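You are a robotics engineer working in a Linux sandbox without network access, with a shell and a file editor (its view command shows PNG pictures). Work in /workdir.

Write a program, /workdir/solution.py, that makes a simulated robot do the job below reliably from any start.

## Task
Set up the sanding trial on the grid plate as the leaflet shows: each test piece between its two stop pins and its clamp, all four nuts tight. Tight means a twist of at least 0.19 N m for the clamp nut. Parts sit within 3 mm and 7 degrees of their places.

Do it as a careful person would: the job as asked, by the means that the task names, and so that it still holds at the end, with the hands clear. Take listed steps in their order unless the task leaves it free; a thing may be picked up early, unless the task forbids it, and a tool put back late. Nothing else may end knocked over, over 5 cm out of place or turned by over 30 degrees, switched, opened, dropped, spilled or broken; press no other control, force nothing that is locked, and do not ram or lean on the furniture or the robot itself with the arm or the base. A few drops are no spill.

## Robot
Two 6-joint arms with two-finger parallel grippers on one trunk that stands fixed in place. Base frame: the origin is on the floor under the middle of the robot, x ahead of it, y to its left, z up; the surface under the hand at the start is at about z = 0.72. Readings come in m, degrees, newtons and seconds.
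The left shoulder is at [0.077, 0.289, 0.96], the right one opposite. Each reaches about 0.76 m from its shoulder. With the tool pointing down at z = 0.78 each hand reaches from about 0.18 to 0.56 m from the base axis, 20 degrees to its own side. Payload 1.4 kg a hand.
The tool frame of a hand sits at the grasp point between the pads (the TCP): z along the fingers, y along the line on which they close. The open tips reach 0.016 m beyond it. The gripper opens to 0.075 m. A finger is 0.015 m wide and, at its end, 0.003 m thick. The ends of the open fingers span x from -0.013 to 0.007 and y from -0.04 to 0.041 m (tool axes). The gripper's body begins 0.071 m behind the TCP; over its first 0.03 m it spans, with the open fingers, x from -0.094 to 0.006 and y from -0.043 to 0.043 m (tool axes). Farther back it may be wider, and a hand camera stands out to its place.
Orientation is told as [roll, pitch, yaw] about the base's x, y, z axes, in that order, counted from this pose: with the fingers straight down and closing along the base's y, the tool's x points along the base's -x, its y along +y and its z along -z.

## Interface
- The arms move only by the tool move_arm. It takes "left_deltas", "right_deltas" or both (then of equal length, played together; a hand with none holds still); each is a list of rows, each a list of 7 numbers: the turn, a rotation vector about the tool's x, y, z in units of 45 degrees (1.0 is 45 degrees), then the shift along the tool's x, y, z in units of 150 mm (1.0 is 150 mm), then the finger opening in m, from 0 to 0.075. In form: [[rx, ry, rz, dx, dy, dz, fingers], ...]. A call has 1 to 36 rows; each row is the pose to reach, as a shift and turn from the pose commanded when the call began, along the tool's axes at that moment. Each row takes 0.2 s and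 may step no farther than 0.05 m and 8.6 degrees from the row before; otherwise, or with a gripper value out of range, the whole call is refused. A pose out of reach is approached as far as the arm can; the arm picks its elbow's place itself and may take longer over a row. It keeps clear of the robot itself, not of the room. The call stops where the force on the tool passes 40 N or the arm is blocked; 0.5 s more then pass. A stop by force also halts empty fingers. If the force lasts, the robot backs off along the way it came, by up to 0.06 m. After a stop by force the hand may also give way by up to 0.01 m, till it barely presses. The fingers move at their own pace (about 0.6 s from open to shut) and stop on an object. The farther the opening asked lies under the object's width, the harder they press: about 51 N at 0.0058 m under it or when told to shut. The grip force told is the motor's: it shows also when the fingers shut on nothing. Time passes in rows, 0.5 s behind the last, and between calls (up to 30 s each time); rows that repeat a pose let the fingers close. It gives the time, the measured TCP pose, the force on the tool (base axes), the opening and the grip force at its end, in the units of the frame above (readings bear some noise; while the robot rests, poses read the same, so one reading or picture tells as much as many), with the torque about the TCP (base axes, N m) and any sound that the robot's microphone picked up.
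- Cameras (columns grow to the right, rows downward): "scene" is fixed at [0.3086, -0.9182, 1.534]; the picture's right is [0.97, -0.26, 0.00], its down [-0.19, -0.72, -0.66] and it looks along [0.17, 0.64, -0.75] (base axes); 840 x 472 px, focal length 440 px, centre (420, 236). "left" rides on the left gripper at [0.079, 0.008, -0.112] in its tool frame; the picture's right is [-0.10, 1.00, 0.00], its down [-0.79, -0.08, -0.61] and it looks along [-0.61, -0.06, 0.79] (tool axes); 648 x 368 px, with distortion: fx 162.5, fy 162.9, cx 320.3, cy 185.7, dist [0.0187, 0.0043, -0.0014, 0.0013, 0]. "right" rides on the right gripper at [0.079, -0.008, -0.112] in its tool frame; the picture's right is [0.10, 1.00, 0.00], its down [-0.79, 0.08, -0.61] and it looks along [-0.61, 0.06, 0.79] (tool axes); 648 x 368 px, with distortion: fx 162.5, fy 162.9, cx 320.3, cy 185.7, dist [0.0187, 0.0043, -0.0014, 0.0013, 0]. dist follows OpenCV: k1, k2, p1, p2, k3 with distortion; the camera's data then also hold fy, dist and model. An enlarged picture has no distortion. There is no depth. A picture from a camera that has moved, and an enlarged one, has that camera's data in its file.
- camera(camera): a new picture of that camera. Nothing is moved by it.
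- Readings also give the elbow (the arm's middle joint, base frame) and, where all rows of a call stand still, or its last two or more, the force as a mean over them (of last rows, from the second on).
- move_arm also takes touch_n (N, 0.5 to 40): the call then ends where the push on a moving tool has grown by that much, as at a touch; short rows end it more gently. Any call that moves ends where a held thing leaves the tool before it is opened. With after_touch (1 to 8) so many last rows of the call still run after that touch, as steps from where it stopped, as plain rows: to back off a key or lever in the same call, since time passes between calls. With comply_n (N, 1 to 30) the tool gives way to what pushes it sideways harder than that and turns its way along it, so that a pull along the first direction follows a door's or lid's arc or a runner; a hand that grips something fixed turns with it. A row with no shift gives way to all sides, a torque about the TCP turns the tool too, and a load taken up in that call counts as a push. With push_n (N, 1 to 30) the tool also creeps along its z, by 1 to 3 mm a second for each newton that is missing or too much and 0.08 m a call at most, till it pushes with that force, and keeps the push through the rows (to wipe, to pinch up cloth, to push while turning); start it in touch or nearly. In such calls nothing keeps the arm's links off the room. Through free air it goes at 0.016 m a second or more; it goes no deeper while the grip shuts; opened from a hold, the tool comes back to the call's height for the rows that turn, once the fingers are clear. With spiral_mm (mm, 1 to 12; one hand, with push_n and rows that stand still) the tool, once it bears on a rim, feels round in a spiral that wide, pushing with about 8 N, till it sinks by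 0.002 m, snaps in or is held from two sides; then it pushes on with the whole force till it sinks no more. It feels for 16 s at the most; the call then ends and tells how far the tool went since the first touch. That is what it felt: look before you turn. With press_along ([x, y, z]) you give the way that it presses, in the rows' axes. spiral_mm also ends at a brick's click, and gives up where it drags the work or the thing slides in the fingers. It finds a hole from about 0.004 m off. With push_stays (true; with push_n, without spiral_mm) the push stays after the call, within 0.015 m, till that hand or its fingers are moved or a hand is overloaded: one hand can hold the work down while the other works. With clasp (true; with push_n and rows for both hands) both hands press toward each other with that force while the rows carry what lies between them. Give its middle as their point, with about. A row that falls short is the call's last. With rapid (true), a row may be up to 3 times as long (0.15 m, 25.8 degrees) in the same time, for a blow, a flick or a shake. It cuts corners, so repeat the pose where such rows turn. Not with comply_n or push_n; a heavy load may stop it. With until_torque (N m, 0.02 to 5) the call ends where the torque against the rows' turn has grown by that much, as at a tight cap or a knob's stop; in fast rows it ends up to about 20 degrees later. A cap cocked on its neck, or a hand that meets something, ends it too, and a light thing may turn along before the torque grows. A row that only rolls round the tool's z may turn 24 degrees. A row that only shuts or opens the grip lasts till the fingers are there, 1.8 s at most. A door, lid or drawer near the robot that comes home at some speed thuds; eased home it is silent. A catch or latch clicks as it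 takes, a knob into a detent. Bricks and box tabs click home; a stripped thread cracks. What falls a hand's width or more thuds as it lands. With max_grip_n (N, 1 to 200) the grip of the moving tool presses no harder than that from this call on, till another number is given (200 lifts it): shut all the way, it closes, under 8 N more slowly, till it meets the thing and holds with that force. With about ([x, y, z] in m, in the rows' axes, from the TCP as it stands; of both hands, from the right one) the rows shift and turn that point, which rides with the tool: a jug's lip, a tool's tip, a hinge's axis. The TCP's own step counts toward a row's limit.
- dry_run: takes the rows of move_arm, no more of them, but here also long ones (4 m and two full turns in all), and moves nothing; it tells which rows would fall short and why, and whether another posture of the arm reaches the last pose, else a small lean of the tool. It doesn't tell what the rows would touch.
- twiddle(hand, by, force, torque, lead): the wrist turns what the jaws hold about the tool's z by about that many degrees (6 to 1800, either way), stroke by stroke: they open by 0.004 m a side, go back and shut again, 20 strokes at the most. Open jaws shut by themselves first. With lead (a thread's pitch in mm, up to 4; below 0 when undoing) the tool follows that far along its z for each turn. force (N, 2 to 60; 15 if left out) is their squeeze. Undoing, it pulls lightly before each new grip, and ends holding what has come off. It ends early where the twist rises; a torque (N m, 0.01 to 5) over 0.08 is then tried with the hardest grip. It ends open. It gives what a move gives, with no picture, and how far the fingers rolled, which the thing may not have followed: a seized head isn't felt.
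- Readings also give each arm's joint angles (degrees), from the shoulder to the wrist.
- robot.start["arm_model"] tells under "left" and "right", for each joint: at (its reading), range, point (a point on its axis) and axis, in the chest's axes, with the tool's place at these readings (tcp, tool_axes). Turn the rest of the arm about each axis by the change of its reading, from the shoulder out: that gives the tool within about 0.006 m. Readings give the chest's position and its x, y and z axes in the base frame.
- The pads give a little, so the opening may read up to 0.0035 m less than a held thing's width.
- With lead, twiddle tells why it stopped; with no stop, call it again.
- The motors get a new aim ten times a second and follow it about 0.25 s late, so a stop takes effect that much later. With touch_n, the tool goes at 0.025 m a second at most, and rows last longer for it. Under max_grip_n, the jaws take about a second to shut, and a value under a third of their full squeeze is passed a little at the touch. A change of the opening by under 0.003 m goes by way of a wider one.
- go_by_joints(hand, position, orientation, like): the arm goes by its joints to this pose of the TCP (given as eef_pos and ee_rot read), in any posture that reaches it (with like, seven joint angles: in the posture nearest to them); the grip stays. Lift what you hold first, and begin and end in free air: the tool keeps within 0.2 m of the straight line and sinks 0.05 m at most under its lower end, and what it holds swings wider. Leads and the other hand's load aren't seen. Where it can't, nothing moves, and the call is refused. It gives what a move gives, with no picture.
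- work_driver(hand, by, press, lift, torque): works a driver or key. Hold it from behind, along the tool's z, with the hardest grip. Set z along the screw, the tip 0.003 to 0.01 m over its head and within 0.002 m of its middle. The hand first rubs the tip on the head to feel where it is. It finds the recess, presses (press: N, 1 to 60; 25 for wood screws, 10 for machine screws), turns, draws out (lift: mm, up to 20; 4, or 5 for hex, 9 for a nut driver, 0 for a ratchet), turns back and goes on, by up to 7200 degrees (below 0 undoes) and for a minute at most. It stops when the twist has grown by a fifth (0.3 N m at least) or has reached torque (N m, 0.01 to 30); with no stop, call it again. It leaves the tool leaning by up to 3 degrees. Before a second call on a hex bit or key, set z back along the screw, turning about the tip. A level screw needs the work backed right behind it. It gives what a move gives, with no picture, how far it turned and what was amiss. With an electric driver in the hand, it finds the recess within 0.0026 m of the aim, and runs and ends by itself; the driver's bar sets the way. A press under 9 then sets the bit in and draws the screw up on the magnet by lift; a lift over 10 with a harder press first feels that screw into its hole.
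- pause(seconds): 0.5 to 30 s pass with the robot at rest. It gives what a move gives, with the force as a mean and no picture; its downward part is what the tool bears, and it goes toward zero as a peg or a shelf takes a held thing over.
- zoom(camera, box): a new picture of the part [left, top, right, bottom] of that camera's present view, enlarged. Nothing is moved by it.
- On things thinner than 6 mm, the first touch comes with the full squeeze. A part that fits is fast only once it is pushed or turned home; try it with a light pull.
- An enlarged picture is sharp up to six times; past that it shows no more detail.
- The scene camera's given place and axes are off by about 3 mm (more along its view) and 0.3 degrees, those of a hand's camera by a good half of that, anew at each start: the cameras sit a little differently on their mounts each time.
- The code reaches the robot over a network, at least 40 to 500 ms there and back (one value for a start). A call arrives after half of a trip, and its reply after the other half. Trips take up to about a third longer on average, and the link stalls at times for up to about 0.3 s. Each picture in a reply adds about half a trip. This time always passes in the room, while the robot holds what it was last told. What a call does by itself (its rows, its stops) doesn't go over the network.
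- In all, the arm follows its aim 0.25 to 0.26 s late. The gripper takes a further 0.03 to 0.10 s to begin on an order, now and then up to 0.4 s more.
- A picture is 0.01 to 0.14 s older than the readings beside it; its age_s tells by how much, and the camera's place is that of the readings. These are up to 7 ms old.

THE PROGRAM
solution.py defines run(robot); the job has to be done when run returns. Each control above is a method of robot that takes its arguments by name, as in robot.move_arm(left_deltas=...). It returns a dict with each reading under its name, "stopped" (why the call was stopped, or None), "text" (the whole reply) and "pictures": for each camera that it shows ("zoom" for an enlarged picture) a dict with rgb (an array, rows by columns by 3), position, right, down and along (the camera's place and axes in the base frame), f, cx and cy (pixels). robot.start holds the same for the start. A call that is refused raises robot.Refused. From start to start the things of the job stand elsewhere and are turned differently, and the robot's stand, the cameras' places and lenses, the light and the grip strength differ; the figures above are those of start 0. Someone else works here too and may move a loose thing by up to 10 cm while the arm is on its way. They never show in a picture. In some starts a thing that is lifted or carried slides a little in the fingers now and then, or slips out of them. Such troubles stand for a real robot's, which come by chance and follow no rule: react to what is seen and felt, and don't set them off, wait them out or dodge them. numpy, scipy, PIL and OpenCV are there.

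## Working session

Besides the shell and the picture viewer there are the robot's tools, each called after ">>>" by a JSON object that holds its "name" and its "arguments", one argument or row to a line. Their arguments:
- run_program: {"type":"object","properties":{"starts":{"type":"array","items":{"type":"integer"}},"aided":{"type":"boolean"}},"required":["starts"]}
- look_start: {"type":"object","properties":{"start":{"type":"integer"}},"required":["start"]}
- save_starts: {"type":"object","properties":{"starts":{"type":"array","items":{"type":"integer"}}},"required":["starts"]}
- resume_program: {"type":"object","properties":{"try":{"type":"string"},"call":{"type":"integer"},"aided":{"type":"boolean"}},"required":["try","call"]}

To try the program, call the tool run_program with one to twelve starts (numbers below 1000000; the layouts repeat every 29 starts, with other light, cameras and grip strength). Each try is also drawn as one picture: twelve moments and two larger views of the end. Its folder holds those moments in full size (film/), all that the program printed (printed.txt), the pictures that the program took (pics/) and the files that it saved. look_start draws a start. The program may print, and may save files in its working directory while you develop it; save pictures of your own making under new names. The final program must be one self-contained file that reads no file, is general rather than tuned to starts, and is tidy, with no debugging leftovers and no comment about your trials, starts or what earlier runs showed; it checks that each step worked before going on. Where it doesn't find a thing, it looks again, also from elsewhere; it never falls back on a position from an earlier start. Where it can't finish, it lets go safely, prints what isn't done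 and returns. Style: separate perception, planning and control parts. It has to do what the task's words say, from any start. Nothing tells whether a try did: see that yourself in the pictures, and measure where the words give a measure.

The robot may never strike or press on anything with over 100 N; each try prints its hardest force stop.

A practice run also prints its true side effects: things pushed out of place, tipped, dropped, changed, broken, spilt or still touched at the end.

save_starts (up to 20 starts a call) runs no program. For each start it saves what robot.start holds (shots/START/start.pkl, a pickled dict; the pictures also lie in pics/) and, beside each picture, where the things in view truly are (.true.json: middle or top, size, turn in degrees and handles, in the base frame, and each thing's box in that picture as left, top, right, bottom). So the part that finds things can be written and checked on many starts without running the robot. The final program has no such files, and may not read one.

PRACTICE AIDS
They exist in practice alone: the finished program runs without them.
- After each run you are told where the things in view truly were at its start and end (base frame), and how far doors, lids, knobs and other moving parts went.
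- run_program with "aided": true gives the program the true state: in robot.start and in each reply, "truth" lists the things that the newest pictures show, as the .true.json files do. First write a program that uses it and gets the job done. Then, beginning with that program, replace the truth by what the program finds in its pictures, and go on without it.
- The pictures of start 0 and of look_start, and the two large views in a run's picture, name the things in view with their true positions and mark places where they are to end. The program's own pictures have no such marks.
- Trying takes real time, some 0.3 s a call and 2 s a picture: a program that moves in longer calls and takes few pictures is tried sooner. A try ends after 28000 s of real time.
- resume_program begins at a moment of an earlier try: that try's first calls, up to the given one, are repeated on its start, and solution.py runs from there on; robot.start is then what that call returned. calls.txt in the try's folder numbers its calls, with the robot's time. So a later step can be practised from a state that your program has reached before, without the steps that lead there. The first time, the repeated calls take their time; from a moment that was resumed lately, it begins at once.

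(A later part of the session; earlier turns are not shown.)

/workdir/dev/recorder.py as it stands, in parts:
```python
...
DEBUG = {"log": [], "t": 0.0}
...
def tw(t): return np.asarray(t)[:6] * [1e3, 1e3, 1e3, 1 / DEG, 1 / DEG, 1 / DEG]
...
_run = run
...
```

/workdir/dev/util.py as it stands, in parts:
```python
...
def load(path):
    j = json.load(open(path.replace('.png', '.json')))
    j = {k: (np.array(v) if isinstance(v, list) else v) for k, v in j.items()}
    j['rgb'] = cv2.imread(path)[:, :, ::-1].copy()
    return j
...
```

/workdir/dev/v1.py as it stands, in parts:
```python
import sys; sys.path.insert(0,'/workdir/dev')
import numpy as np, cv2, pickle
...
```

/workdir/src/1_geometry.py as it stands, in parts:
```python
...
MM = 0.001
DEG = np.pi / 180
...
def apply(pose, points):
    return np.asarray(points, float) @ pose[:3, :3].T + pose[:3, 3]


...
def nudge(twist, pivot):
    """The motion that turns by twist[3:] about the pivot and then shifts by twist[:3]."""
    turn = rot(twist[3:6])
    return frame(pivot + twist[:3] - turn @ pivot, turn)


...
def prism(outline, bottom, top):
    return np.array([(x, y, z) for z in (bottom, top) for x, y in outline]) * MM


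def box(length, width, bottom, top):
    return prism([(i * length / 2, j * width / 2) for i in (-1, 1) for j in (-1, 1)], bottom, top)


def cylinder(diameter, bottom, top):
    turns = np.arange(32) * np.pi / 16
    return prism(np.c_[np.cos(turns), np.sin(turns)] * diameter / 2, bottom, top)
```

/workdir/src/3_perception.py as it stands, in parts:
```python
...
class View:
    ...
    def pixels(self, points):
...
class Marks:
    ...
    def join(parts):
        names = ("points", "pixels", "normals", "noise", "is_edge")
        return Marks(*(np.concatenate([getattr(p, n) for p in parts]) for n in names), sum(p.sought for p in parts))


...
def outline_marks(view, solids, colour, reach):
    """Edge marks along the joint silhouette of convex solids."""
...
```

```bash
cd /workdir; cat dev/recorder.py dev/exp1.py; head -100 runs/008_start12/printed.txt
```

```text
# ---- development harness (not part of the final program)
import pickle as _pickle, sys as _sys, traceback as _tb
DEBUG = {"log": [], "t": 0.0}
def _pack(o):
    if isinstance(o, dict):
        return {k: (("png", cv2.imencode(".png", v)[1].tobytes()) if k == "rgb" else _pack(v)) for k, v in o.items()}
    return o
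class Recorder:
    def __init__(self, robot):
        self._robot, self.start, self.Refused = robot, robot.start, robot.Refused
        self._f = open("calls.pkl", "wb"); _pickle.dump(_pack(dict(robot.start)), self._f); self.n = 0
    def __getattr__(self, name):
        def call(**kw):
            self.n += 1; DEBUG["n"] = self.n
            try:
                r = getattr(self._robot, name)(**kw)
            except self.Refused as e:
                _pickle.dump((name, kw, str(e)), self._f); self._f.flush(); print("REFUSED", name, e); raise
            DEBUG["t"] = r.get("time_s", DEBUG["t"]); DEBUG["last"] = r
            _pickle.dump((name, kw, _pack(dict(r))), self._f); self._f.flush()
            extra = [l for l in r["text"].split("\n") if name not in ("zoom", "camera") and not any(l.startswith(p) for p in ("left_", "right_", "chest", "time_s", "left joints allow", "right joints allow"))]
            if extra or r["stopped"]: print(f"      #{self.n} {name} {({k: v for k, v in kw.items() if 'deltas' not in k})} -> {r['stopped']} {extra}")
            return r
        return call
def dbg(*a):
    with np.printoptions(precision=2, suppress=True, linewidth=200):
        print(f"#{DEBUG.get('n', 0)} {DEBUG['t']:.0f}s", *a)
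def tw(t): return np.asarray(t)[:6] * [1e3, 1e3, 1e3, 1 / DEG, 1 / DEG, 1 / DEG]
def pp(T): return np.r_[T[:3, 3] * 1e3, np.round(rotvec(T) / DEG, 1)]
_run = run
def run(robot):
    _run(Recorder(robot))
def run(robot):
    arms = {s: Arm(robot, s) for s in ("left", "right")}
    keep = []
    def spot(arm, x, y, z, yaw, tilt):
        return inv(arm.calibration.plate) @ frame((x, y, z), tool_axes(yaw * DEG, tilt * DEG))
    L, R = arms["left"], arms["right"]
    L.move(spot(L, .25, .48, .97, 30, 0))
    things = []
    for arm, y in ((R, -.2), (L, -0.02)):
        arm.move(spot(arm, .34, y, .97, 0 if arm is R else -10, 0))
        v = arm.look(apply(arm.pose, (0, 0, 0)), 2.2)
        f = arm.fix_mount(v); dbg("mount", pp(arm.mount), f.edges, tw(np.sqrt(np.diag(f.spread))))
        v = arm.look()
        P = find_plate(v); dbg("plate", pp(P))
        arm.calibration = Calibration(arm.chain, P, arm.angles)
        v.pose = arm.pose @ arm.mount
        f = arm.fix_on_plate(v); dbg("first", tw(f.twist), f.edges, f.spots)
        s = 1 if arm is L else -1
        for x, y, z, yaw, tilt in ((.0, .1 * s, .12, 0, 0), (0, 0.05 * s, .10, -30 * s, 25), (-.07, .1 * s, .07, 25*s, 0), (0.06, 0.1*s, .08, -20 * s, 35)):
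            try: arm.move(frame((x, y, z), tool_axes(yaw * DEG, tilt * DEG)))
            except Trouble as e: dbg(e); continue
            v = arm.look(); sd = tw(np.sqrt(np.diag(arm.calibration.doubt())))
            f = arm.fix_on_plate(v); dbg("cal", tw(f.twist), sd, f.edges, f.spots)
            v = arm.look(apply(arm.pose, (0, 0, 0.02)), 2.5)
            f = arm.fix_on_plate(v)
            if f: dbg("   zoom", tw(f.twist), f.edges, f.spots)
            keep.append(("plate", DEBUG["n"], v.pose, arm.pose, arm.mount, arm.opening))
        for x, y, z, yaw, tilt in (((.30, -.52, .98, -10, 0), (.45, -.5, .98, -10, 15)) if arm is R else ((.30, .12, .98, -10, 0), (.45, .08, .98, -15, 15))):
            arm.move(spot(arm, x, y, z, yaw, tilt))
            v = arm.look(); f = arm.fix_on_plate(v)
            if f: dbg("survey", tw(f.twist), f.edges, f.spots)
            for k in ((RACK, CLAMP, NUT) if arm is R else (BEECH, PRIMED, BRASS, LACQUERED)):
                ts = find_things(v, k); things += ts
                for t in ts: dbg("  ", k.name, pp(arm.calibration.plate @ t.pose), round(t.score, 2))
        for k in ((RACK, CLAMP, NUT) if arm is R else (BEECH, PRIMED, BRASS, LACQUERED)):
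            for t in distinct([t for t in things if t.kind is k])[:1 if k is RACK else 2]:
                for dz, dyaw, tilt in ((.07, 0, 10), (.06, 40, 30), (.06, -40, 30), (.06,0,40)):
                    c = middle_of(t); sh = apply(inv(arm.calibration.plate), arm.chain.shoulder)
                    yaw = np.arctan2(*(c - sh)[1::-1]) + dyaw * DEG
                    try: arm.move(frame(c + (0, 0, dz) + np.array([np.cos(yaw), np.sin(yaw), 0]) * -0.05 * np.sin(tilt * DEG), tool_axes(yaw, tilt * DEG)))
                    except Trouble as e: dbg(e); continue
                    v = arm.look(); f = arm.fix_on_plate(v)
                    if f: dbg(k.name, tw(f.twist), f.edges, f.spots)
                    v = arm.look(c, 4.5 if k in (CLAMP, NUT) else 2.2)
                    keep.append((k.name, DEBUG["n"], v.pose, arm.pose, arm.mount, arm.opening, t.pose))
        arm.move(spot(arm, .25, .55 * s, .97, 30 * s, 0))
        dbg(arm.calibration.state[:4] * [1e3, 1e3, 1e3, 1 / DEG], arm.calibration.state[4:].reshape(4, 6) / DEG)
    _pickle.dump(keep, open("keep.pkl", "wb"))
#3 6s mount [  75.74   -7.59 -114.37  -29.9   -27.2    81.2 ] 0.69375 [0.26 0.48 0.45 0.11 0.15 0.16]
#4 6s plate [ 360. -104.  735.    0.    0.   -4.]
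#4 6s first [12.8   4.83  1.39 -0.46  2.79 -0.5 ] 0.9060402684563759 45
#6 9s cal [-0.   -0.24 -1.64  0.01 -0.06  0.05] [2.02 1.3  1.54 0.24 0.42 0.17] 0.8840579710144928 37
#7 9s    zoom [-0.38 -0.19 -0.    0.04 -0.23 -0.  ] 0.9791666666666666 29
#9 12s cal [-8.02 -0.3   0.96  2.02  0.96  0.36] [3.39 1.44 1.01 0.87 0.61 0.28] 0.9333333333333333 38
#10 12s    zoom [ 0.04 -0.07 -0.1  -0.03 -0.06 -0.07] 0.9807692307692307 31
#12 16s cal [-0.13 -0.09 -1.72  0.15  0.14 -0.17] [1.66 0.93 0.71 0.21 0.32 0.16] 0.8229166666666666 35
#13 16s    zoom [ 0.13 -0.19 -0.23  0.07  0.03  0.02] 1.0 18
#15 19s cal [ 0.11 -0.8   1.15 -0.31 -0.21 -0.04] [1.39 0.91 0.85 0.21 0.34 0.17] 0.8390804597701149 42
#16 19s    zoom [-0.11 -0.12  0.17 -0.02 -0.04 -0.03] 0.9574468085106383 18
#18 24s survey [-4.44 -3.72 -0.59 -0.54  0.93  0.2 ] 0.7482014388489209 14
#18 24s    clamp [ 250.16 -461.24  725.58    0.      0.      5.8 ] 0.81
#18 24s    clamp [ 291.69 -336.5   725.58    0.      0.      5.8 ] 0.79
#18 24s    clamp [ 209.71 -324.74  725.58    0.      0.    -16.7 ] 0.78
#18 24s    clamp [ 450.89 -370.48  725.58    0.      0.     88.3 ] 0.75
#18 24s    nut [ 386.19 -394.76  725.58    0.      0.     -1.7 ] 0.7
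#18 24s    nut [ 404.32 -441.22  725.58    0.      0.     -1.7 ] 0.66
#18 24s    nut [563.64  15.49 725.58   0.     0.    -1.7 ] 0.58
#20 26s survey [ 0.08 -0.09 -0.34 -0.42  0.2  -0.21] 0.9583333333333334 15
#20 26s    pin rack [ 575.29 -295.44  724.82    0.      0.    163.3 ] 0.87
#20 26s    clamp [ 453.01 -373.4   724.82    0.      0.     88.3 ] 0.85
#20 26s    nut [ 407.21 -441.73  724.82    0.      0.     -1.7 ] 0.8
#20 26s    nut [ 517.31 -559.44  724.82    0.      0.     -1.7 ] 0.76
#20 26s    nut [ 389.01 -396.07  724.82    0.      0.     -1.7 ] 0.74
#20 26s    nut [565.71  25.39 724.82   0.     0.    -1.7 ] 0.64
#20 26s    nut [911.59  16.63 724.82   0.     0.    -1.7 ] 0.63
#25 33s pin rack [ 1.59  0.14  2.72 -0.6  -0.51  0.09] 0.8571428571428571 34
#34 43s clamp [ 0.7  -0.08 -0.17 -0.16 -0.07  0.06] 0.9454545454545454 22
#37 46s clamp [ 0.41 -0.98 -0.07 -0.58 -0.16  0.02] 0.6698113207547169 22
#40 50s clamp [ 0.71  0.13  0.5   0.12 -0.18 -0.05] 1.0 6
#43 53s clamp [ 0.5  -0.32  0.44 -0.07 -0.1  -0.01] 0.9629629629629629 17
#46 56s clamp [-0.13 -2.62 -0.24 -0.56  0.15 -0.12] 0.9473684210526315 12
      #48 move_arm {} -> None ["right hand out of reach, approached as far as the arm can: row 5 (row 5: the arm would meet the robot's body; short by 0.002 m and 3.0 degrees)"]
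      #54 move_arm {} -> None ["right hand out of reach, approached as far as the arm can: row 4 (row 4: the arm would meet the robot's body; short by 0.004 m and 9.0 degrees)"]
#58 68s nut [-0.06 -0.65 -0.23 -0.2   0.07 -0.1 ] 0.9782608695652174 13
#61 72s nut [-0.04 -1.48 -0.19 -0.67 -0.01  0.09] 0.8514851485148515 17
#67 79s nut [ 0.36 -0.54  0.24 -0.12 -0.09 -0.  ] 0.9767441860465116 6
#81 96s [ 373.72 -112.03  740.11   -1.63] [[-1.62 -1.85  0.79 -1.44  0.   -4.47]
 [ 0.    0.07  0.06  0.12 -0.32 -0.  ]
 [-0.12 -0.    0.    0.09  0.   -0.06]
 [ 0.   -0.    0.    0.   -0.    0.  ]]
Traceback (most recent call last):
  File "solution.py", line 911, in run
    _run(Recorder(robot))
    ~~~~^^^^^^^^^^^^^^^^^
  File "solution.py", line 839, in run
    arm.move(spot(arm, .34, y, .97, 0 if arm is R else -10, 0))
    ~~~~~~~~^^^^^^^^^^^^^^^^^^^^^^^^^^^^^^^^^^^^^^^^^^^^^^^^^^^
  File "solution.py", line 769, in move
    read, next_angles = self.aim(goal)
                        ~~~~~~~~^^^^^^
  File "solution.py", line 761, in aim
    raise Trouble(f"the {self.side} hand cannot reach {np.round(goal[:3, 3], 3)}")
<run_path>.Trouble: the left hand cannot reach [ 0.34 -0.02  0.97]
```

View /workdir/start0/pics/000_scene.png

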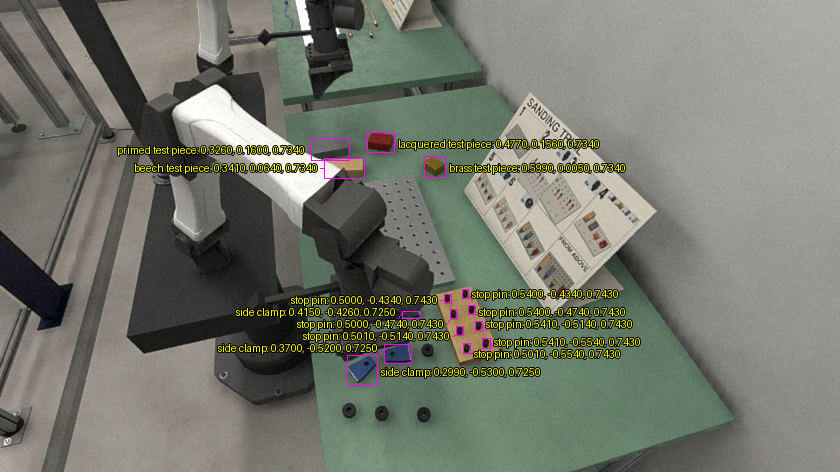

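```bash
cd /workdir; ls shots/12 shots/12/pics; python3 -c "
import json
d=json.load(open('shots/12/pics/'+[f for f in __import__('os').listdir('shots/12/pics') if 'scene' in f and 'true' in f][0]))
print(json.dumps(d)[:5000])"; cat dev/util.py; ls runs/008_start12 runs/008_start12/pics | head -80
```

```text
shots/12:
pics
start.pkl

shots/12/pics:
000_left.json
000_left.png
000_left.true.json
000_right.json
000_right.png
000_right.true.json
000_scene.json
000_scene.png
000_scene.true.json
{"time_s": 0.0, "things": [{"name": "beech test piece", "centre": [0.269, 0.15, 0.734], "size": [0.05, 0.132, 0.028], "yaw": -106.0, "tilt": 0, "foot_top_z": [0.72, 0.748], "box": [268, 248, 320, 321]}, {"name": "stop pin", "centre": [0.571, -0.215, 0.743], "size": [0.013, 0.013, 0.028], "yaw": -108.0, "tilt": 0, "foot_top_z": [0.729, 0.757], "box": [484, 147, 491, 156]}, {"name": "stop pin", "centre": [0.559, -0.253, 0.743], "size": [0.013, 0.013, 0.028], "yaw": -108.0, "tilt": 0, "foot_top_z": [0.729, 0.757], "box": [502, 154, 510, 163]}, {"name": "side clamp", "centre": [0.221, -0.32, 0.725], "size": [0.036, 0.049, 0.01], "yaw": -104.0, "tilt": 0, "foot_top_z": [0.72, 0.73], "box": [525, 311, 547, 340]}, {"name": "primed test piece", "centre": [0.253, 0.237, 0.734], "size": [0.05, 0.1, 0.028], "yaw": -84.0, "tilt": 0, "foot_top_z": [0.72, 0.748], "box": [233, 263, 265, 317]}, {"name": "stop pin", "centre": [0.546, -0.291, 0.743], "size": [0.013, 0.013, 0.028], "yaw": -108.0, "tilt": 0, "foot_top_z": [0.729, 0.757], "box": [521, 160, 528, 169]}, {"name": "stop pin", "centre": [0.534, -0.329, 0.743], "size": [0.013, 0.013, 0.028], "yaw": -108.0, "tilt": 0, "foot_top_z": [0.729, 0.757], "box": [539, 167, 547, 176]}, {"name": "side clamp", "centre": [0.266, -0.452, 0.725], "size": [0.036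, 0.049, 0.01], "yaw": -86.0, "tilt": 0, "foot_top_z": [0.72, 0.73], "box": [592, 294, 612, 321]}, {"name": "brass test piece", "centre": [0.57, 0.036, 0.734], "size": [0.05, 0.036, 0.028], "yaw": -52.0, "tilt": 0, "foot_top_z": [0.72, 0.748], "box": [352, 133, 382, 163]}, {"name": "stop pin", "centre": [0.609, -0.227, 0.743], "size": [0.013, 0.013, 0.028], "yaw": -108.0, "tilt": 0, "foot_top_z": [0.729, 0.757], "box": [491, 131, 498, 140]}, {"name": "stop pin", "centre": [0.597, -0.265, 0.743], "size": [0.013, 0.013, 0.028], "yaw": -108.0, "tilt": 0, "foot_top_z": [0.729, 0.757], "box": [509, 137, 516, 146]}, {"name": "side clamp", "centre": [0.304, -0.324, 0.725], "size": [0.036, 0.049, 0.01], "yaw": -84.0, "tilt": 0, "foot_top_z": [0.72, 0.73], "box": [527, 271, 546, 297]}, {"name": "lacquered test piece", "centre": [0.449, 0.142, 0.734], "size": [0.05, 0.068, 0.028], "yaw": -69.0, "tilt": 0, "foot_top_z": [0.72, 0.748], "box": [293, 178, 327, 218]}, {"name": "stop pin", "centre": [0.584, -0.303, 0.743], "size": [0.013, 0.013, 0.028], "yaw": -108.0, "tilt": 0, "foot_top_z": [0.729, 0.757], "box": [527, 144, 534, 153]}, {"name": "stop pin", "centre": [0.572, -0.341, 0.743], "size": [0.013, 0.013, 0.028], "yaw": -108.0, "tilt": 0, "foot_top_z": [0.729, 0.757], "box": [545, 150, 553, 159]}, {"name": "side clamp", "centre": [0.452, -0.347, 0.725], "size": [0.036, 0.049, 0.01], "yaw": -2.0, "tilt": 0, "foot_top_z": [0.72, 0.73], "box": [536, 204, 562, 222]}]}
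import numpy as np, cv2, json, pickle, glob
def load(path):
    j = json.load(open(path.replace('.png', '.json')))
    j = {k: (np.array(v) if isinstance(v, list) else v) for k, v in j.items()}
    j['rgb'] = cv2.imread(path)[:, :, ::-1].copy()
    return j
def proj(p, P):
    P = np.atleast_2d(P) - p['position']
    c = np.stack([P @ p['right'], P @ p['down'], P @ p['along']], -1)
    return np.stack([p['f']*c[:,0]/c[:,2]+p['cx'], p['f']*c[:,1]/c[:,2]+p['cy']], -1)
def back(p, uv, z):
    uv = np.atleast_2d(uv).astype(float)
    d = ((uv[:,0:1]-p['cx'])/p['f'])*p['right'] + ((uv[:,1:2]-p['cy'])/p['f'])*p['down'] + p['along']
    return p['position'] + d*((z-p['position'][2])/d[:,2:3])
def ortho(p, x0, x1, y0, y1, z, res):
    xs = np.arange(x1, x0, -res); ys = np.arange(y1, y0, -res)
    X, Y = np.meshgrid(xs, ys, indexing='ij')
    uv = proj(p, np.stack([X.ravel(), Y.ravel(), np.full(X.size, z)], -1)).reshape(X.shape+(2,)).astype(np.float32)
    return cv2.remap(p['rgb'], uv[...,0], uv[...,1], cv2.INTER_CUBIC)
def save(n, im): cv2.imwrite('/workdir/pics/'+n+'.png', im[:, :, ::-1] if im.ndim==3 else im)
runs/008_start12:
calls.pkl
calls.txt
film
film.png
pics
printed.txt
solution.py

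runs/008_start12/pics:
000_left.json
000_left.png
000_right.json
000_right.png
000_scene.json
000_scene.png
004_zoom.json
004_zoom.png
005_right.json
005_right.png
007_right.json
007_right.png
008_zoom.json
008_zoom.png
011_right.json
011_right.png
012_zoom.json
012_zoom.png
014_right.json
014_right.png
015_zoom.json
015_zoom.png
018_right.json
018_right.png
019_zoom.json
019_zoom.png
021_right.json
021_right.png
024_right.json
024_right.png
026_right.json
026_right.png
027_zoom.json
027_zoom.png
030_right.json
030_right.png
031_zoom.json
031_zoom.png
033_right.json
033_right.png
034_zoom.json
034_zoom.png
037_right.json
037_right.png
038_zoom.json
038_zoom.png
040_right.json
040_right.png
041_zoom.json
041_zoom.png
044_right.json
044_right.png
045_zoom.json
045_zoom.png
047_right.json
047_right.png
048_zoom.json
048_zoom.png
051_right.json
051_right.png
052_zoom.json
052_zoom.png
054_right.json
054_right.png
055_zoom.json
055_zoom.png
058_right.json
058_right.png
059_zoom.json
059_zoom.png
```

```bash
cd /workdir; cat > dev/replay.py <<'EOF'
"""Replays a recorded try against the present source, offline."""
import pickle, sys, cv2, numpy as np, glob, os
def unpack(o):
    if isinstance(o, dict):
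        return {k: (cv2.imdecode(np.frombuffer(v[1], np.uint8), cv2.IMREAD_COLOR) if k == "rgb" else unpack(v)) for k, v in o.items()}
    return o
def records(path):
    with open(path, "rb") as f:
        while True:
            try: yield pickle.load(f)
            except EOFError: return
class End(BaseException): pass
class Refused(Exception): pass
class Replay:
    Refused = Refused
    def __init__(self, folder, debug, stop=None, hook=None):
        self.it = records(folder + "/calls.pkl"); self.start = unpack(next(self.it)); self.n = 0; self.debug = debug; self.stop = stop
        self.pics = {}; self.hook = hook
    def __getattr__(self, name):
        def call(**kw):
            if self.stop is not None and self.n >= self.stop: raise End("stop")
            try: n, k, r = next(self.it)
            except StopIteration: raise End("end of record")
            self.n += 1; self.debug["n"] = self.n
            if n != name: raise End(f"call {self.n}: recorded {n}, now {name}")
            if isinstance(r, str): raise Refused(r)
            r = unpack(r); self.debug["t"] = r.get("time_s", self.debug["t"]); self.debug["last"] = r
            return r
        return call
def program(extra=None, source=None):
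    text = open(source).read() if source else "".join(open(f).read() for f in sorted(glob.glob("/workdir/src/[1-9]_*.py")) + ([f"/workdir/dev/{extra}.py"] if extra else []) + ["/workdir/dev/recorder.py"])
    open("/tmp/prog.py", "w").write(text)
    import types
    m = types.ModuleType("prog"); sys.modules["prog"] = m
    exec(compile(text, "/tmp/prog.py", "exec"), m.__dict__)
    return m
def rgb_of(view): return np.clip(np.exp(view.log) - 6, 0, 255).astype(np.uint8)
def draw(view, solids, im=None, k=1, colour=(255, 0, 255), gamma=1.0):
    if im is None:
        im = cv2.resize((255 * (rgb_of(view) / 255.) ** gamma).astype(np.uint8), None, fx=k, fy=k, interpolation=cv2.INTER_CUBIC)
    for s in solids:
        p = np.clip((view.pixels(s) + 0.5) * k - 0.5, -5000, 5000)
        cv2.polylines(im, [cv2.convexHull(np.round(p * 16).astype(np.int32))], True, colour, 1, cv2.LINE_AA, shift=4)
    return im
def sheet(ims, cols, name):
    h = max(i.shape[0] for i in ims); w = max(i.shape[1] for i in ims)
    out = np.zeros((h * -(-len(ims) // cols), w * cols, 3), np.uint8)
    for n, i in enumerate(ims): out[n // cols * h:n // cols * h + i.shape[0], n % cols * w:n % cols * w + i.shape[1]] = i
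    cv2.imwrite(f"/workdir/pics/{name}.png", out[:, :, ::-1])
if __name__ == "__main__":
    m = program()
    try: m._run(Replay(sys.argv[1], m.DEBUG))
    except End as e: print("END", e)
EOF
sed -i 's/keep.append(("plate", DEBUG\["n"\], v.pose, arm.pose, arm.mount, arm.opening))/keep.append(("plate", DEBUG["n"], v, arm.pose, None))/; s/keep.append((k.name, DEBUG\["n"\], v.pose, arm.pose, arm.mount, arm.opening, t.pose))/keep.append((k.name, DEBUG["n"], v, arm.pose, t.pose))/; s/    keep = \[\]/    keep = DEBUG["keep"] = []/; s/    _pickle.dump(keep.*//' dev/exp1.py
cat > dev/m1.py <<'EOF'
import sys; sys.path.insert(0,'/workdir/dev')
from replay import *
m = program("exp1")
try: m._run(Replay("/workdir/runs/008_start12", m.DEBUG))
except (End, m.Trouble) as e: print("END", e)
keep = m.DEBUG["keep"]
pickle.dump(keep, open("/tmp/keep.pkl", "wb"))
K = {"clamp": m.CLAMP, "nut": m.NUT, "pin rack": m.RACK}
for name in ("plate", "pin rack", "clamp", "nut"):
    ims = []
    for n, c, v, tool, pose in keep:
        if n == name:
            im = draw(v, [m.apply(pose, s) for s in K[name].solids] if pose is not None else [], gamma=0.7)
            cv2.putText(im, str(c), (5, 20), 0, 0.7, (255, 255, 0), 2); ims.append(im)
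    sheet(ims, 2, "m1_" + name.replace(" ", ""))
EOF
time python3 dev/m1.py | tail -5
```

```text
#81 96s [ 373.72 -112.03  740.11   -1.63] [[-1.62 -1.85  0.79 -1.44  0.   -4.47]
 [ 0.    0.07  0.06  0.12 -0.32 -0.  ]
 [-0.12 -0.    0.    0.09  0.   -0.06]
 [ 0.   -0.    0.    0.   -0.    0.  ]]
END the left hand cannot reach [ 0.34 -0.02  0.97]
real	0m3.801s
user	0m3.595s
sys	0m0.294s
```

View /workdir/pics/m1_clamp.png

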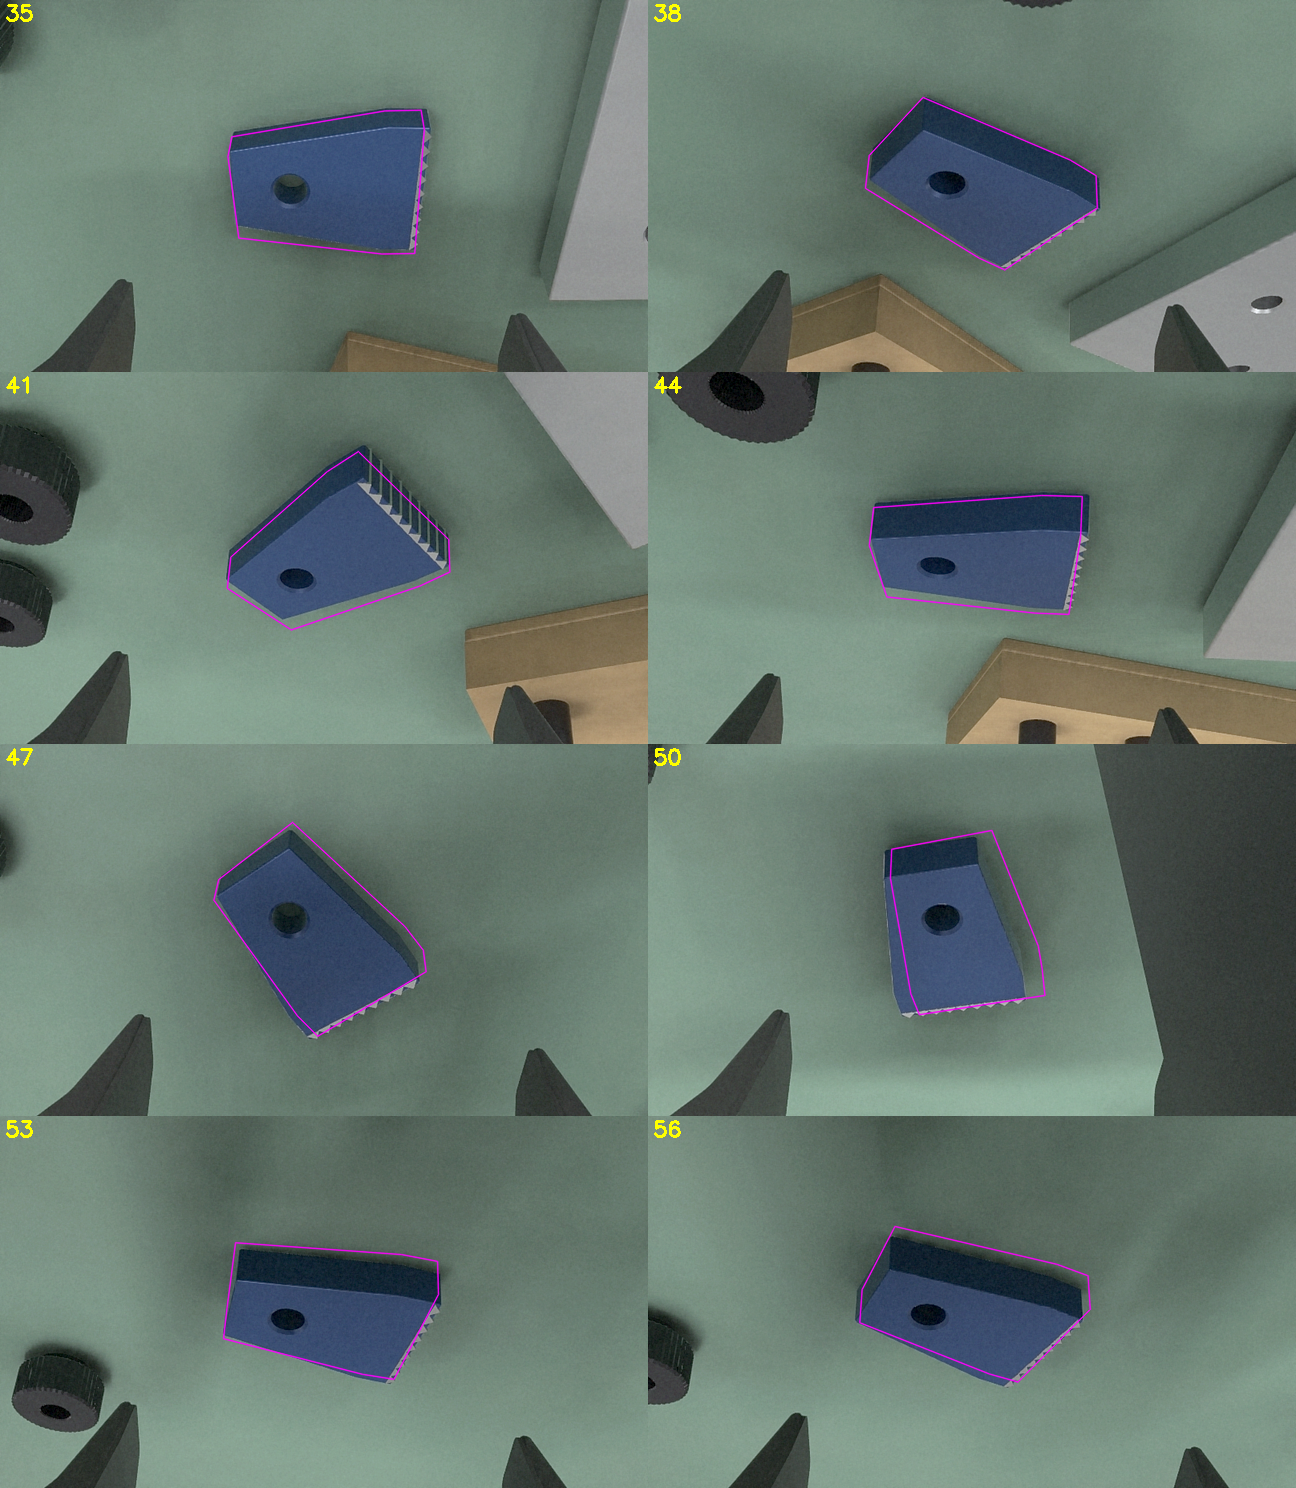

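View /workdir/pics/m1_nut.png

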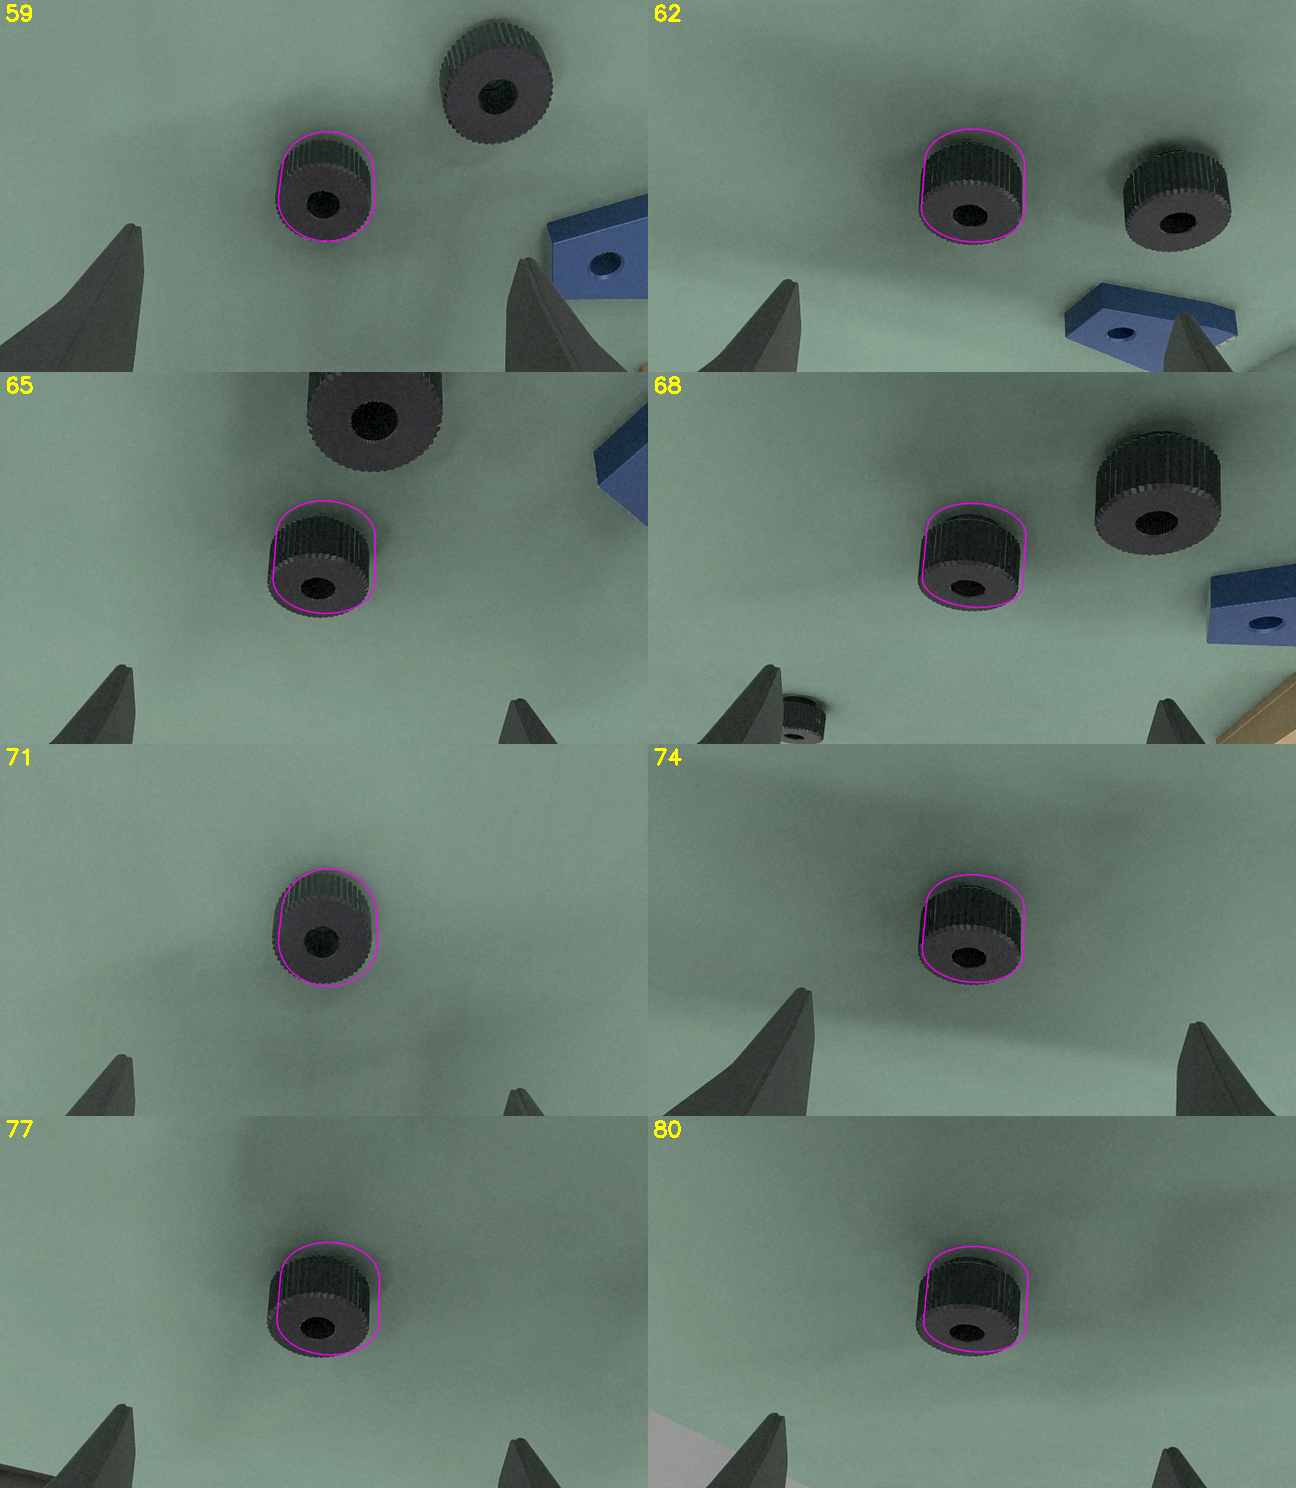

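View /workdir/pics/m1_pinrack.png

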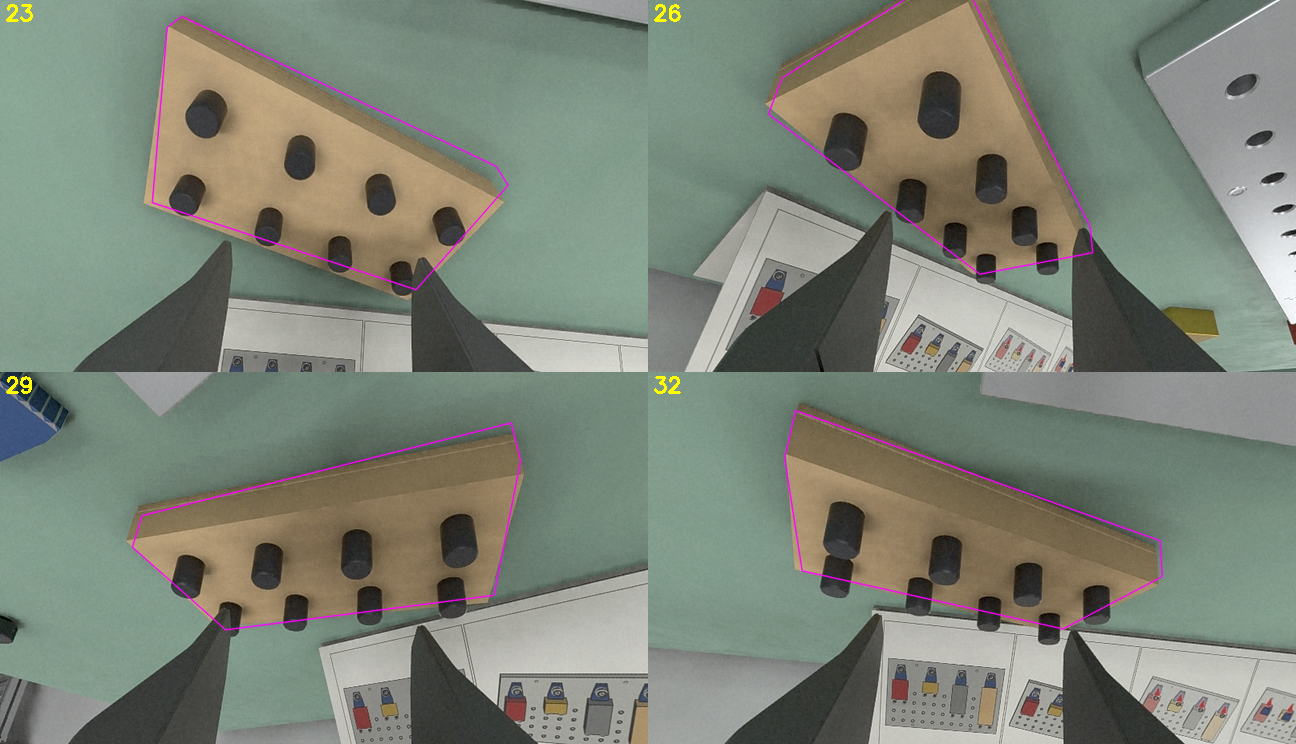

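View /workdir/pics/m1_plate.png

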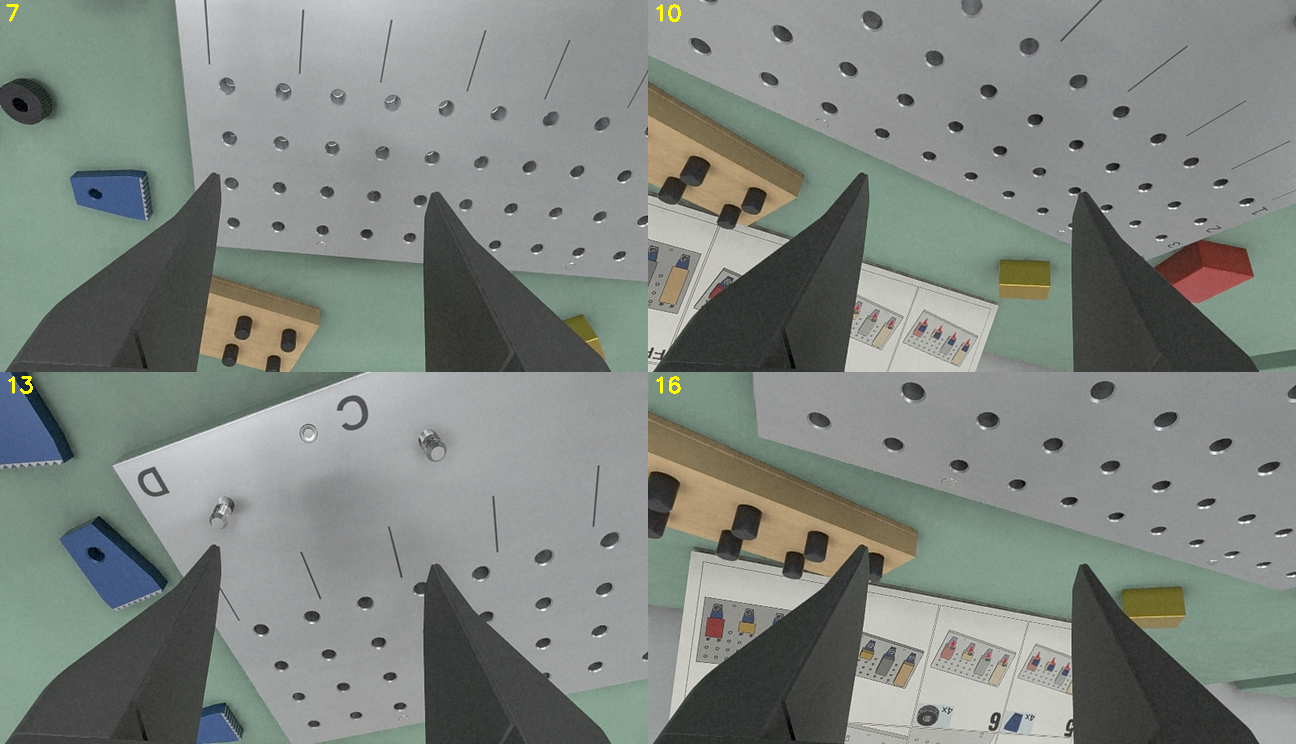

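```bash
cd /workdir; cat > dev/m2.py <<'EOF'
import sys; sys.path.insert(0,'/workdir/dev')
from replay import *
from scipy.optimize import least_squares
m = program("exp1"); globals().update({k: v for k, v in m.__dict__.items() if not k.startswith("_")})
keep = pickle.load(open("/tmp/keep.pkl", "rb"))
def joint(views, poses, shape, p0, psd, sd_pose=(4, 4, 1.0, .4, .4, 8), reaches=(12, 8, 5, 3, 3), shared=None):
    """shape(p) -> list of (solids, colour)"""
    p = np.array(p0, float); n = len(p); X = np.zeros((len(views), 6)); sd = np.array(sd_pose) * [MM, MM, MM, DEG, DEG, DEG]
    for reach in reaches:
        data = []
        for v, T, x in zip(views, poses, X):
            M = nudge(x, T[:3, 3]) @ T; row = []
            for g, (solids, colour) in enumerate(shape(p)):
                mk = outline_marks(v, [apply(M, s) for s in solids], colour, reach)
                row.append(mk)
            data.append(row)
        def res(z):
            out = [(z[:n] - p0) / psd, (z[n:-1].reshape(-1, 6) / sd).ravel(), [z[-1] / 0.3]]
            for v, T, x, row in zip(views, poses, z[n:-1].reshape(-1, 6), data):
                M = nudge(x, T[:3, 3]) @ T
                for (solids, colour), mk in zip(shape(z[:n]), row):
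                    if not len(mk.pixels): continue
                    d = []
                    for s in solids:
                        h = cv2.convexHull(v.pixels(apply(M, s)).astype(np.float32), returnPoints=False).ravel(); P = v.pixels(apply(M, s))[h]
                        e = np.roll(P, -1, 0) - P; N = e[:, ::-1] * (1, -1) / (np.linalg.norm(e, axis=1)[:, None] + 1e-12)
                        d.append(((mk.pixels[:, None] - P) * N).sum(-1).max(1))
                    out.append((np.min(d, 0) - z[-1]) / 0.7)
            return np.concatenate(out)
        r = least_squares(res, np.r_[p, X.ravel(), 0], loss="soft_l1", x_scale=np.r_[np.ones(n), np.full(X.size, 1e-3), 1], max_nfev=12)
        p, X = r.x[:n], r.x[n:-1].reshape(-1, 6)
    print(np.round(p, 2), "bias", round(r.x[-1], 2), "rms", np.sqrt(np.median(r.fun ** 2)) * .7)
    for x in X: print("   ", np.round(tw(x), 2))
    return p, [nudge(x, T[:3, 3]) @ T for x, T in zip(X, poses)]
def ortho(v, T, z, half=(35, 30), res=0.1, cx=0):
    x, y = np.meshgrid(np.arange(-half[0], half[0], res) + cx, np.arange(half[1], -half[1], -res))
    px = v.pixels(apply(T, np.stack([x, y, np.full_like(x, z)], -1) * MM)).astype(np.float32)
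    return cv2.remap((255 * (rgb_of(v) / 255.) ** .7).astype(np.uint8), px, None, cv2.INTER_CUBIC)
if __name__ == "__main__":
    sel = [k for k in keep if k[0] == "clamp"]
    def clamp(p): 
        w0, x1, w1, x2, h = p
        return [([prism([(-13, -w0), (x1, -w1), (x2, -w1), (x2, w1), (x1, w1), (-13, w0)], 0, h)], "blue")]
    p, Ts = joint([k[2] for k in sel], [k[4] for k in sel], clamp, [11, 26, 18, 35, 10], np.array([3, 5, 2, 3, .01]))
    ims = []
    for k, T in zip(sel, Ts):
        im = ortho(k[2], T, 10, (30, 22), .1, 11)
        for x in range(-15, 41, 5): cv2.line(im, (int((x + 19) * 10), 0), (int((x + 19) * 10), 440 if x == 0 else 10), (255, 255, 0), 1)
        cv2.line(im, (0, 220), (600, 220), (255, 255, 0), 1)
        ims.append(im)
    sheet([ims[i] for i in (0, 2, 4, 5)], 2, "m2_clamp")
    sel = [k for k in keep if k[0] == "nut"]
    def nut(p): 
        d, z0, z1, dc = p
        return [([cylinder(d, z0, z1), cylinder(dc, 0, z0)], "black")]
    p, Ts = joint([k[2] for k in sel], [k[4] for k in sel], nut, [25, 4, 15, 16], np.array([3, 3, 3, 3]), reaches=(14, 10, 6, 4, 3, 3))
    ims = []
    for k, T in zip(sel, Ts):
        im = draw(k[2], [apply(T, s) for s in nut(p)[0][0]], k=3, gamma=.55); c = (k[2].pixels(apply(T, (0, 0, .008))) * 3).astype(int)
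        ims.append(im[max(c[1] - 200, 0):c[1] + 200, c[0] - 200:c[0] + 200])
    ims.append(ortho(sel[0][2], Ts[0], p[2], (20, 20)))
    sheet(ims, 3, "m2_nut")
    sel = [k for k in keep if k[0] == "pin rack"]
    def rack(p):
        a, b, h, d, top, pitch = p
        return [([box(a, b, 0, h)] + [cylinder(d, h, top) + (x * pitch * MM, y * pitch * MM, 0) for x in (-.5, .5) for y in (-1.5, -.5, .5, 1.5)], "wood")][:0] + [([box(a, b, 0, h)], "wood")] + [([cylinder(d, h, top) + (x * pitch * MM, y * pitch * MM, 0)], "black") for x in (-.5, .5) for y in (-1.5, -.5, .5, 1.5)]
    p, Ts = joint([k[2] for k in sel], [k[4] for k in sel], rack, [80, 160, 19, 13, 37, 40], np.array([5, 5, 3, 2, 2, .01]), sd_pose=(4, 4, 2, .4, .4, 8), reaches=(14, 10, 6, 4, 3, 3))
    sheet([draw(k[2], [apply(T, s) for g in rack(p) for s in g[0]], k=1, gamma=.7) for k, T in zip(sel, Ts)], 2, "m2_rack")
EOF
time python3 dev/m2.py
```

```text
[11.18 26.12 18.21 35.14 10.  ] bias -1.89 rms 0.12497012448584265
    [-1.49 -0.48 -1.03 -0.07  0.04 -2.28]
    [-1.36 -0.58 -0.02 -0.11  0.23 -2.14]
    [-3.84  2.37  1.05 -0.49  1.38 -2.93]
    [-0.85 -0.53 -1.22  0.04 -0.17 -2.21]
    [-0.07 -0.88 -0.01 -0.09  0.05 -3.15]
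    [-0.09 -3.44  0.34 -0.46  0.59 -2.76]
    [ 0.58 -1.79 -0.61  0.55 -1.83 -1.26]
    [-0.35 -3.07 -0.44 -0.04 -0.25 -3.06]
[24.1   5.7  15.63 12.48] bias 1.41 rms 0.1576724534468128
    [-0.24 -0.83 -1.56  0.02  0.04 -1.84]
    [-1.01 -1.09  0.13  0.09 -0.44  3.77]
    [-1.11 -0.79 -0.48 -0.01 -0.05 -2.93]
    [-1.63 -0.59 -0.02 -0.29 -0.43  2.95]
    [-1.75 -0.99 -0.82 -0.01  0.04  1.03]
    [-2.8  -1.63  1.04 -0.33 -0.17 -0.81]
    [-2.75  0.18  0.18 -0.12 -0.02 -3.62]
    [-3.54 -0.21  1.07 -0.4  -0.32 -3.29]
[ 79.98 160.09  20.4   12.5   35.84  40.  ] bias 0.03 rms 0.131056439237543
    [ 2.09 -1.23  3.62 -0.12 -0.68 -2.93]
    [-1.29 -1.77 -0.   -0.13 -0.08 -3.05]
    [-0.96 -0.34  0.    0.56  0.08 -3.01]
    [-1.03 -0.54  1.13  0.04 -0.16 -2.9 ]
real	0m23.326s
user	0m33.902s
sys	0m0.236s
```

```bash
cd /workdir; sed -i 's|\[z\[-1\] / 0.3\]\]|np.full(400, z[-1] / 0.3)]|; s/max_nfev=12/max_nfev=25/' dev/m2.py; time python3 dev/m2.py
```

```text
[10.74 25.71 17.74 34.39  9.99] bias -0.0 rms 0.07675993730728685
    [-1.06 -0.14 -1.88 -0.03  0.17 -2.31]
    [-0.61  0.23 -0.83 -0.12  0.46 -2.13]
    [-3.49  2.38  0.43 -0.23  1.89 -3.05]
    [-0.45 -0.22 -1.55  0.02  0.63 -2.21]
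    [ 0.62 -1.05 -0.76 -0.08  0.64 -3.56]
    [ 0.42 -3.41  0.18 -0.89  1.23 -3.27]
    [ 1.61 -4.15 -2.75 -0.11 -0.18 -3.49]
    [ 0.58 -3.99 -1.39  0.33 -0.12 -3.21]
[24.93  4.79 15.02 15.8 ] bias 0.0 rms 0.08636012538980564
    [ 0.15 -0.95 -1.36  0.03  0.05 -1.78]
    [-0.29 -0.81  0.3  -0.   -0.52  6.25]
    [-0.54 -1.66 -0.47 -0.11 -0.13 -0.99]
    [-0.72 -0.91  0.25 -0.47 -1.02  5.64]
    [-1.35 -1.22 -0.84 -0.1   0.13 -5.23]
    [-2.   -1.45  1.26 -0.25 -0.51 -6.79]
    [-2.35 -0.65  0.26 -0.26 -0.14 -4.06]
    [-2.76 -0.61  1.36 -0.75 -0.76 -1.97]
[ 80.02 160.1   20.4   12.54  35.84  40.  ] bias 0.0 rms 0.0963189868171048
    [ 2.1  -1.23  3.6  -0.11 -0.69 -2.93]
    [-1.29 -1.77 -0.01 -0.13 -0.08 -3.05]
    [-0.96 -0.34  0.01  0.55  0.07 -3.01]
    [-1.03 -0.55  1.14  0.01 -0.19 -2.91]
real	0m34.645s
user	0m51.157s
sys	0m0.167s
```

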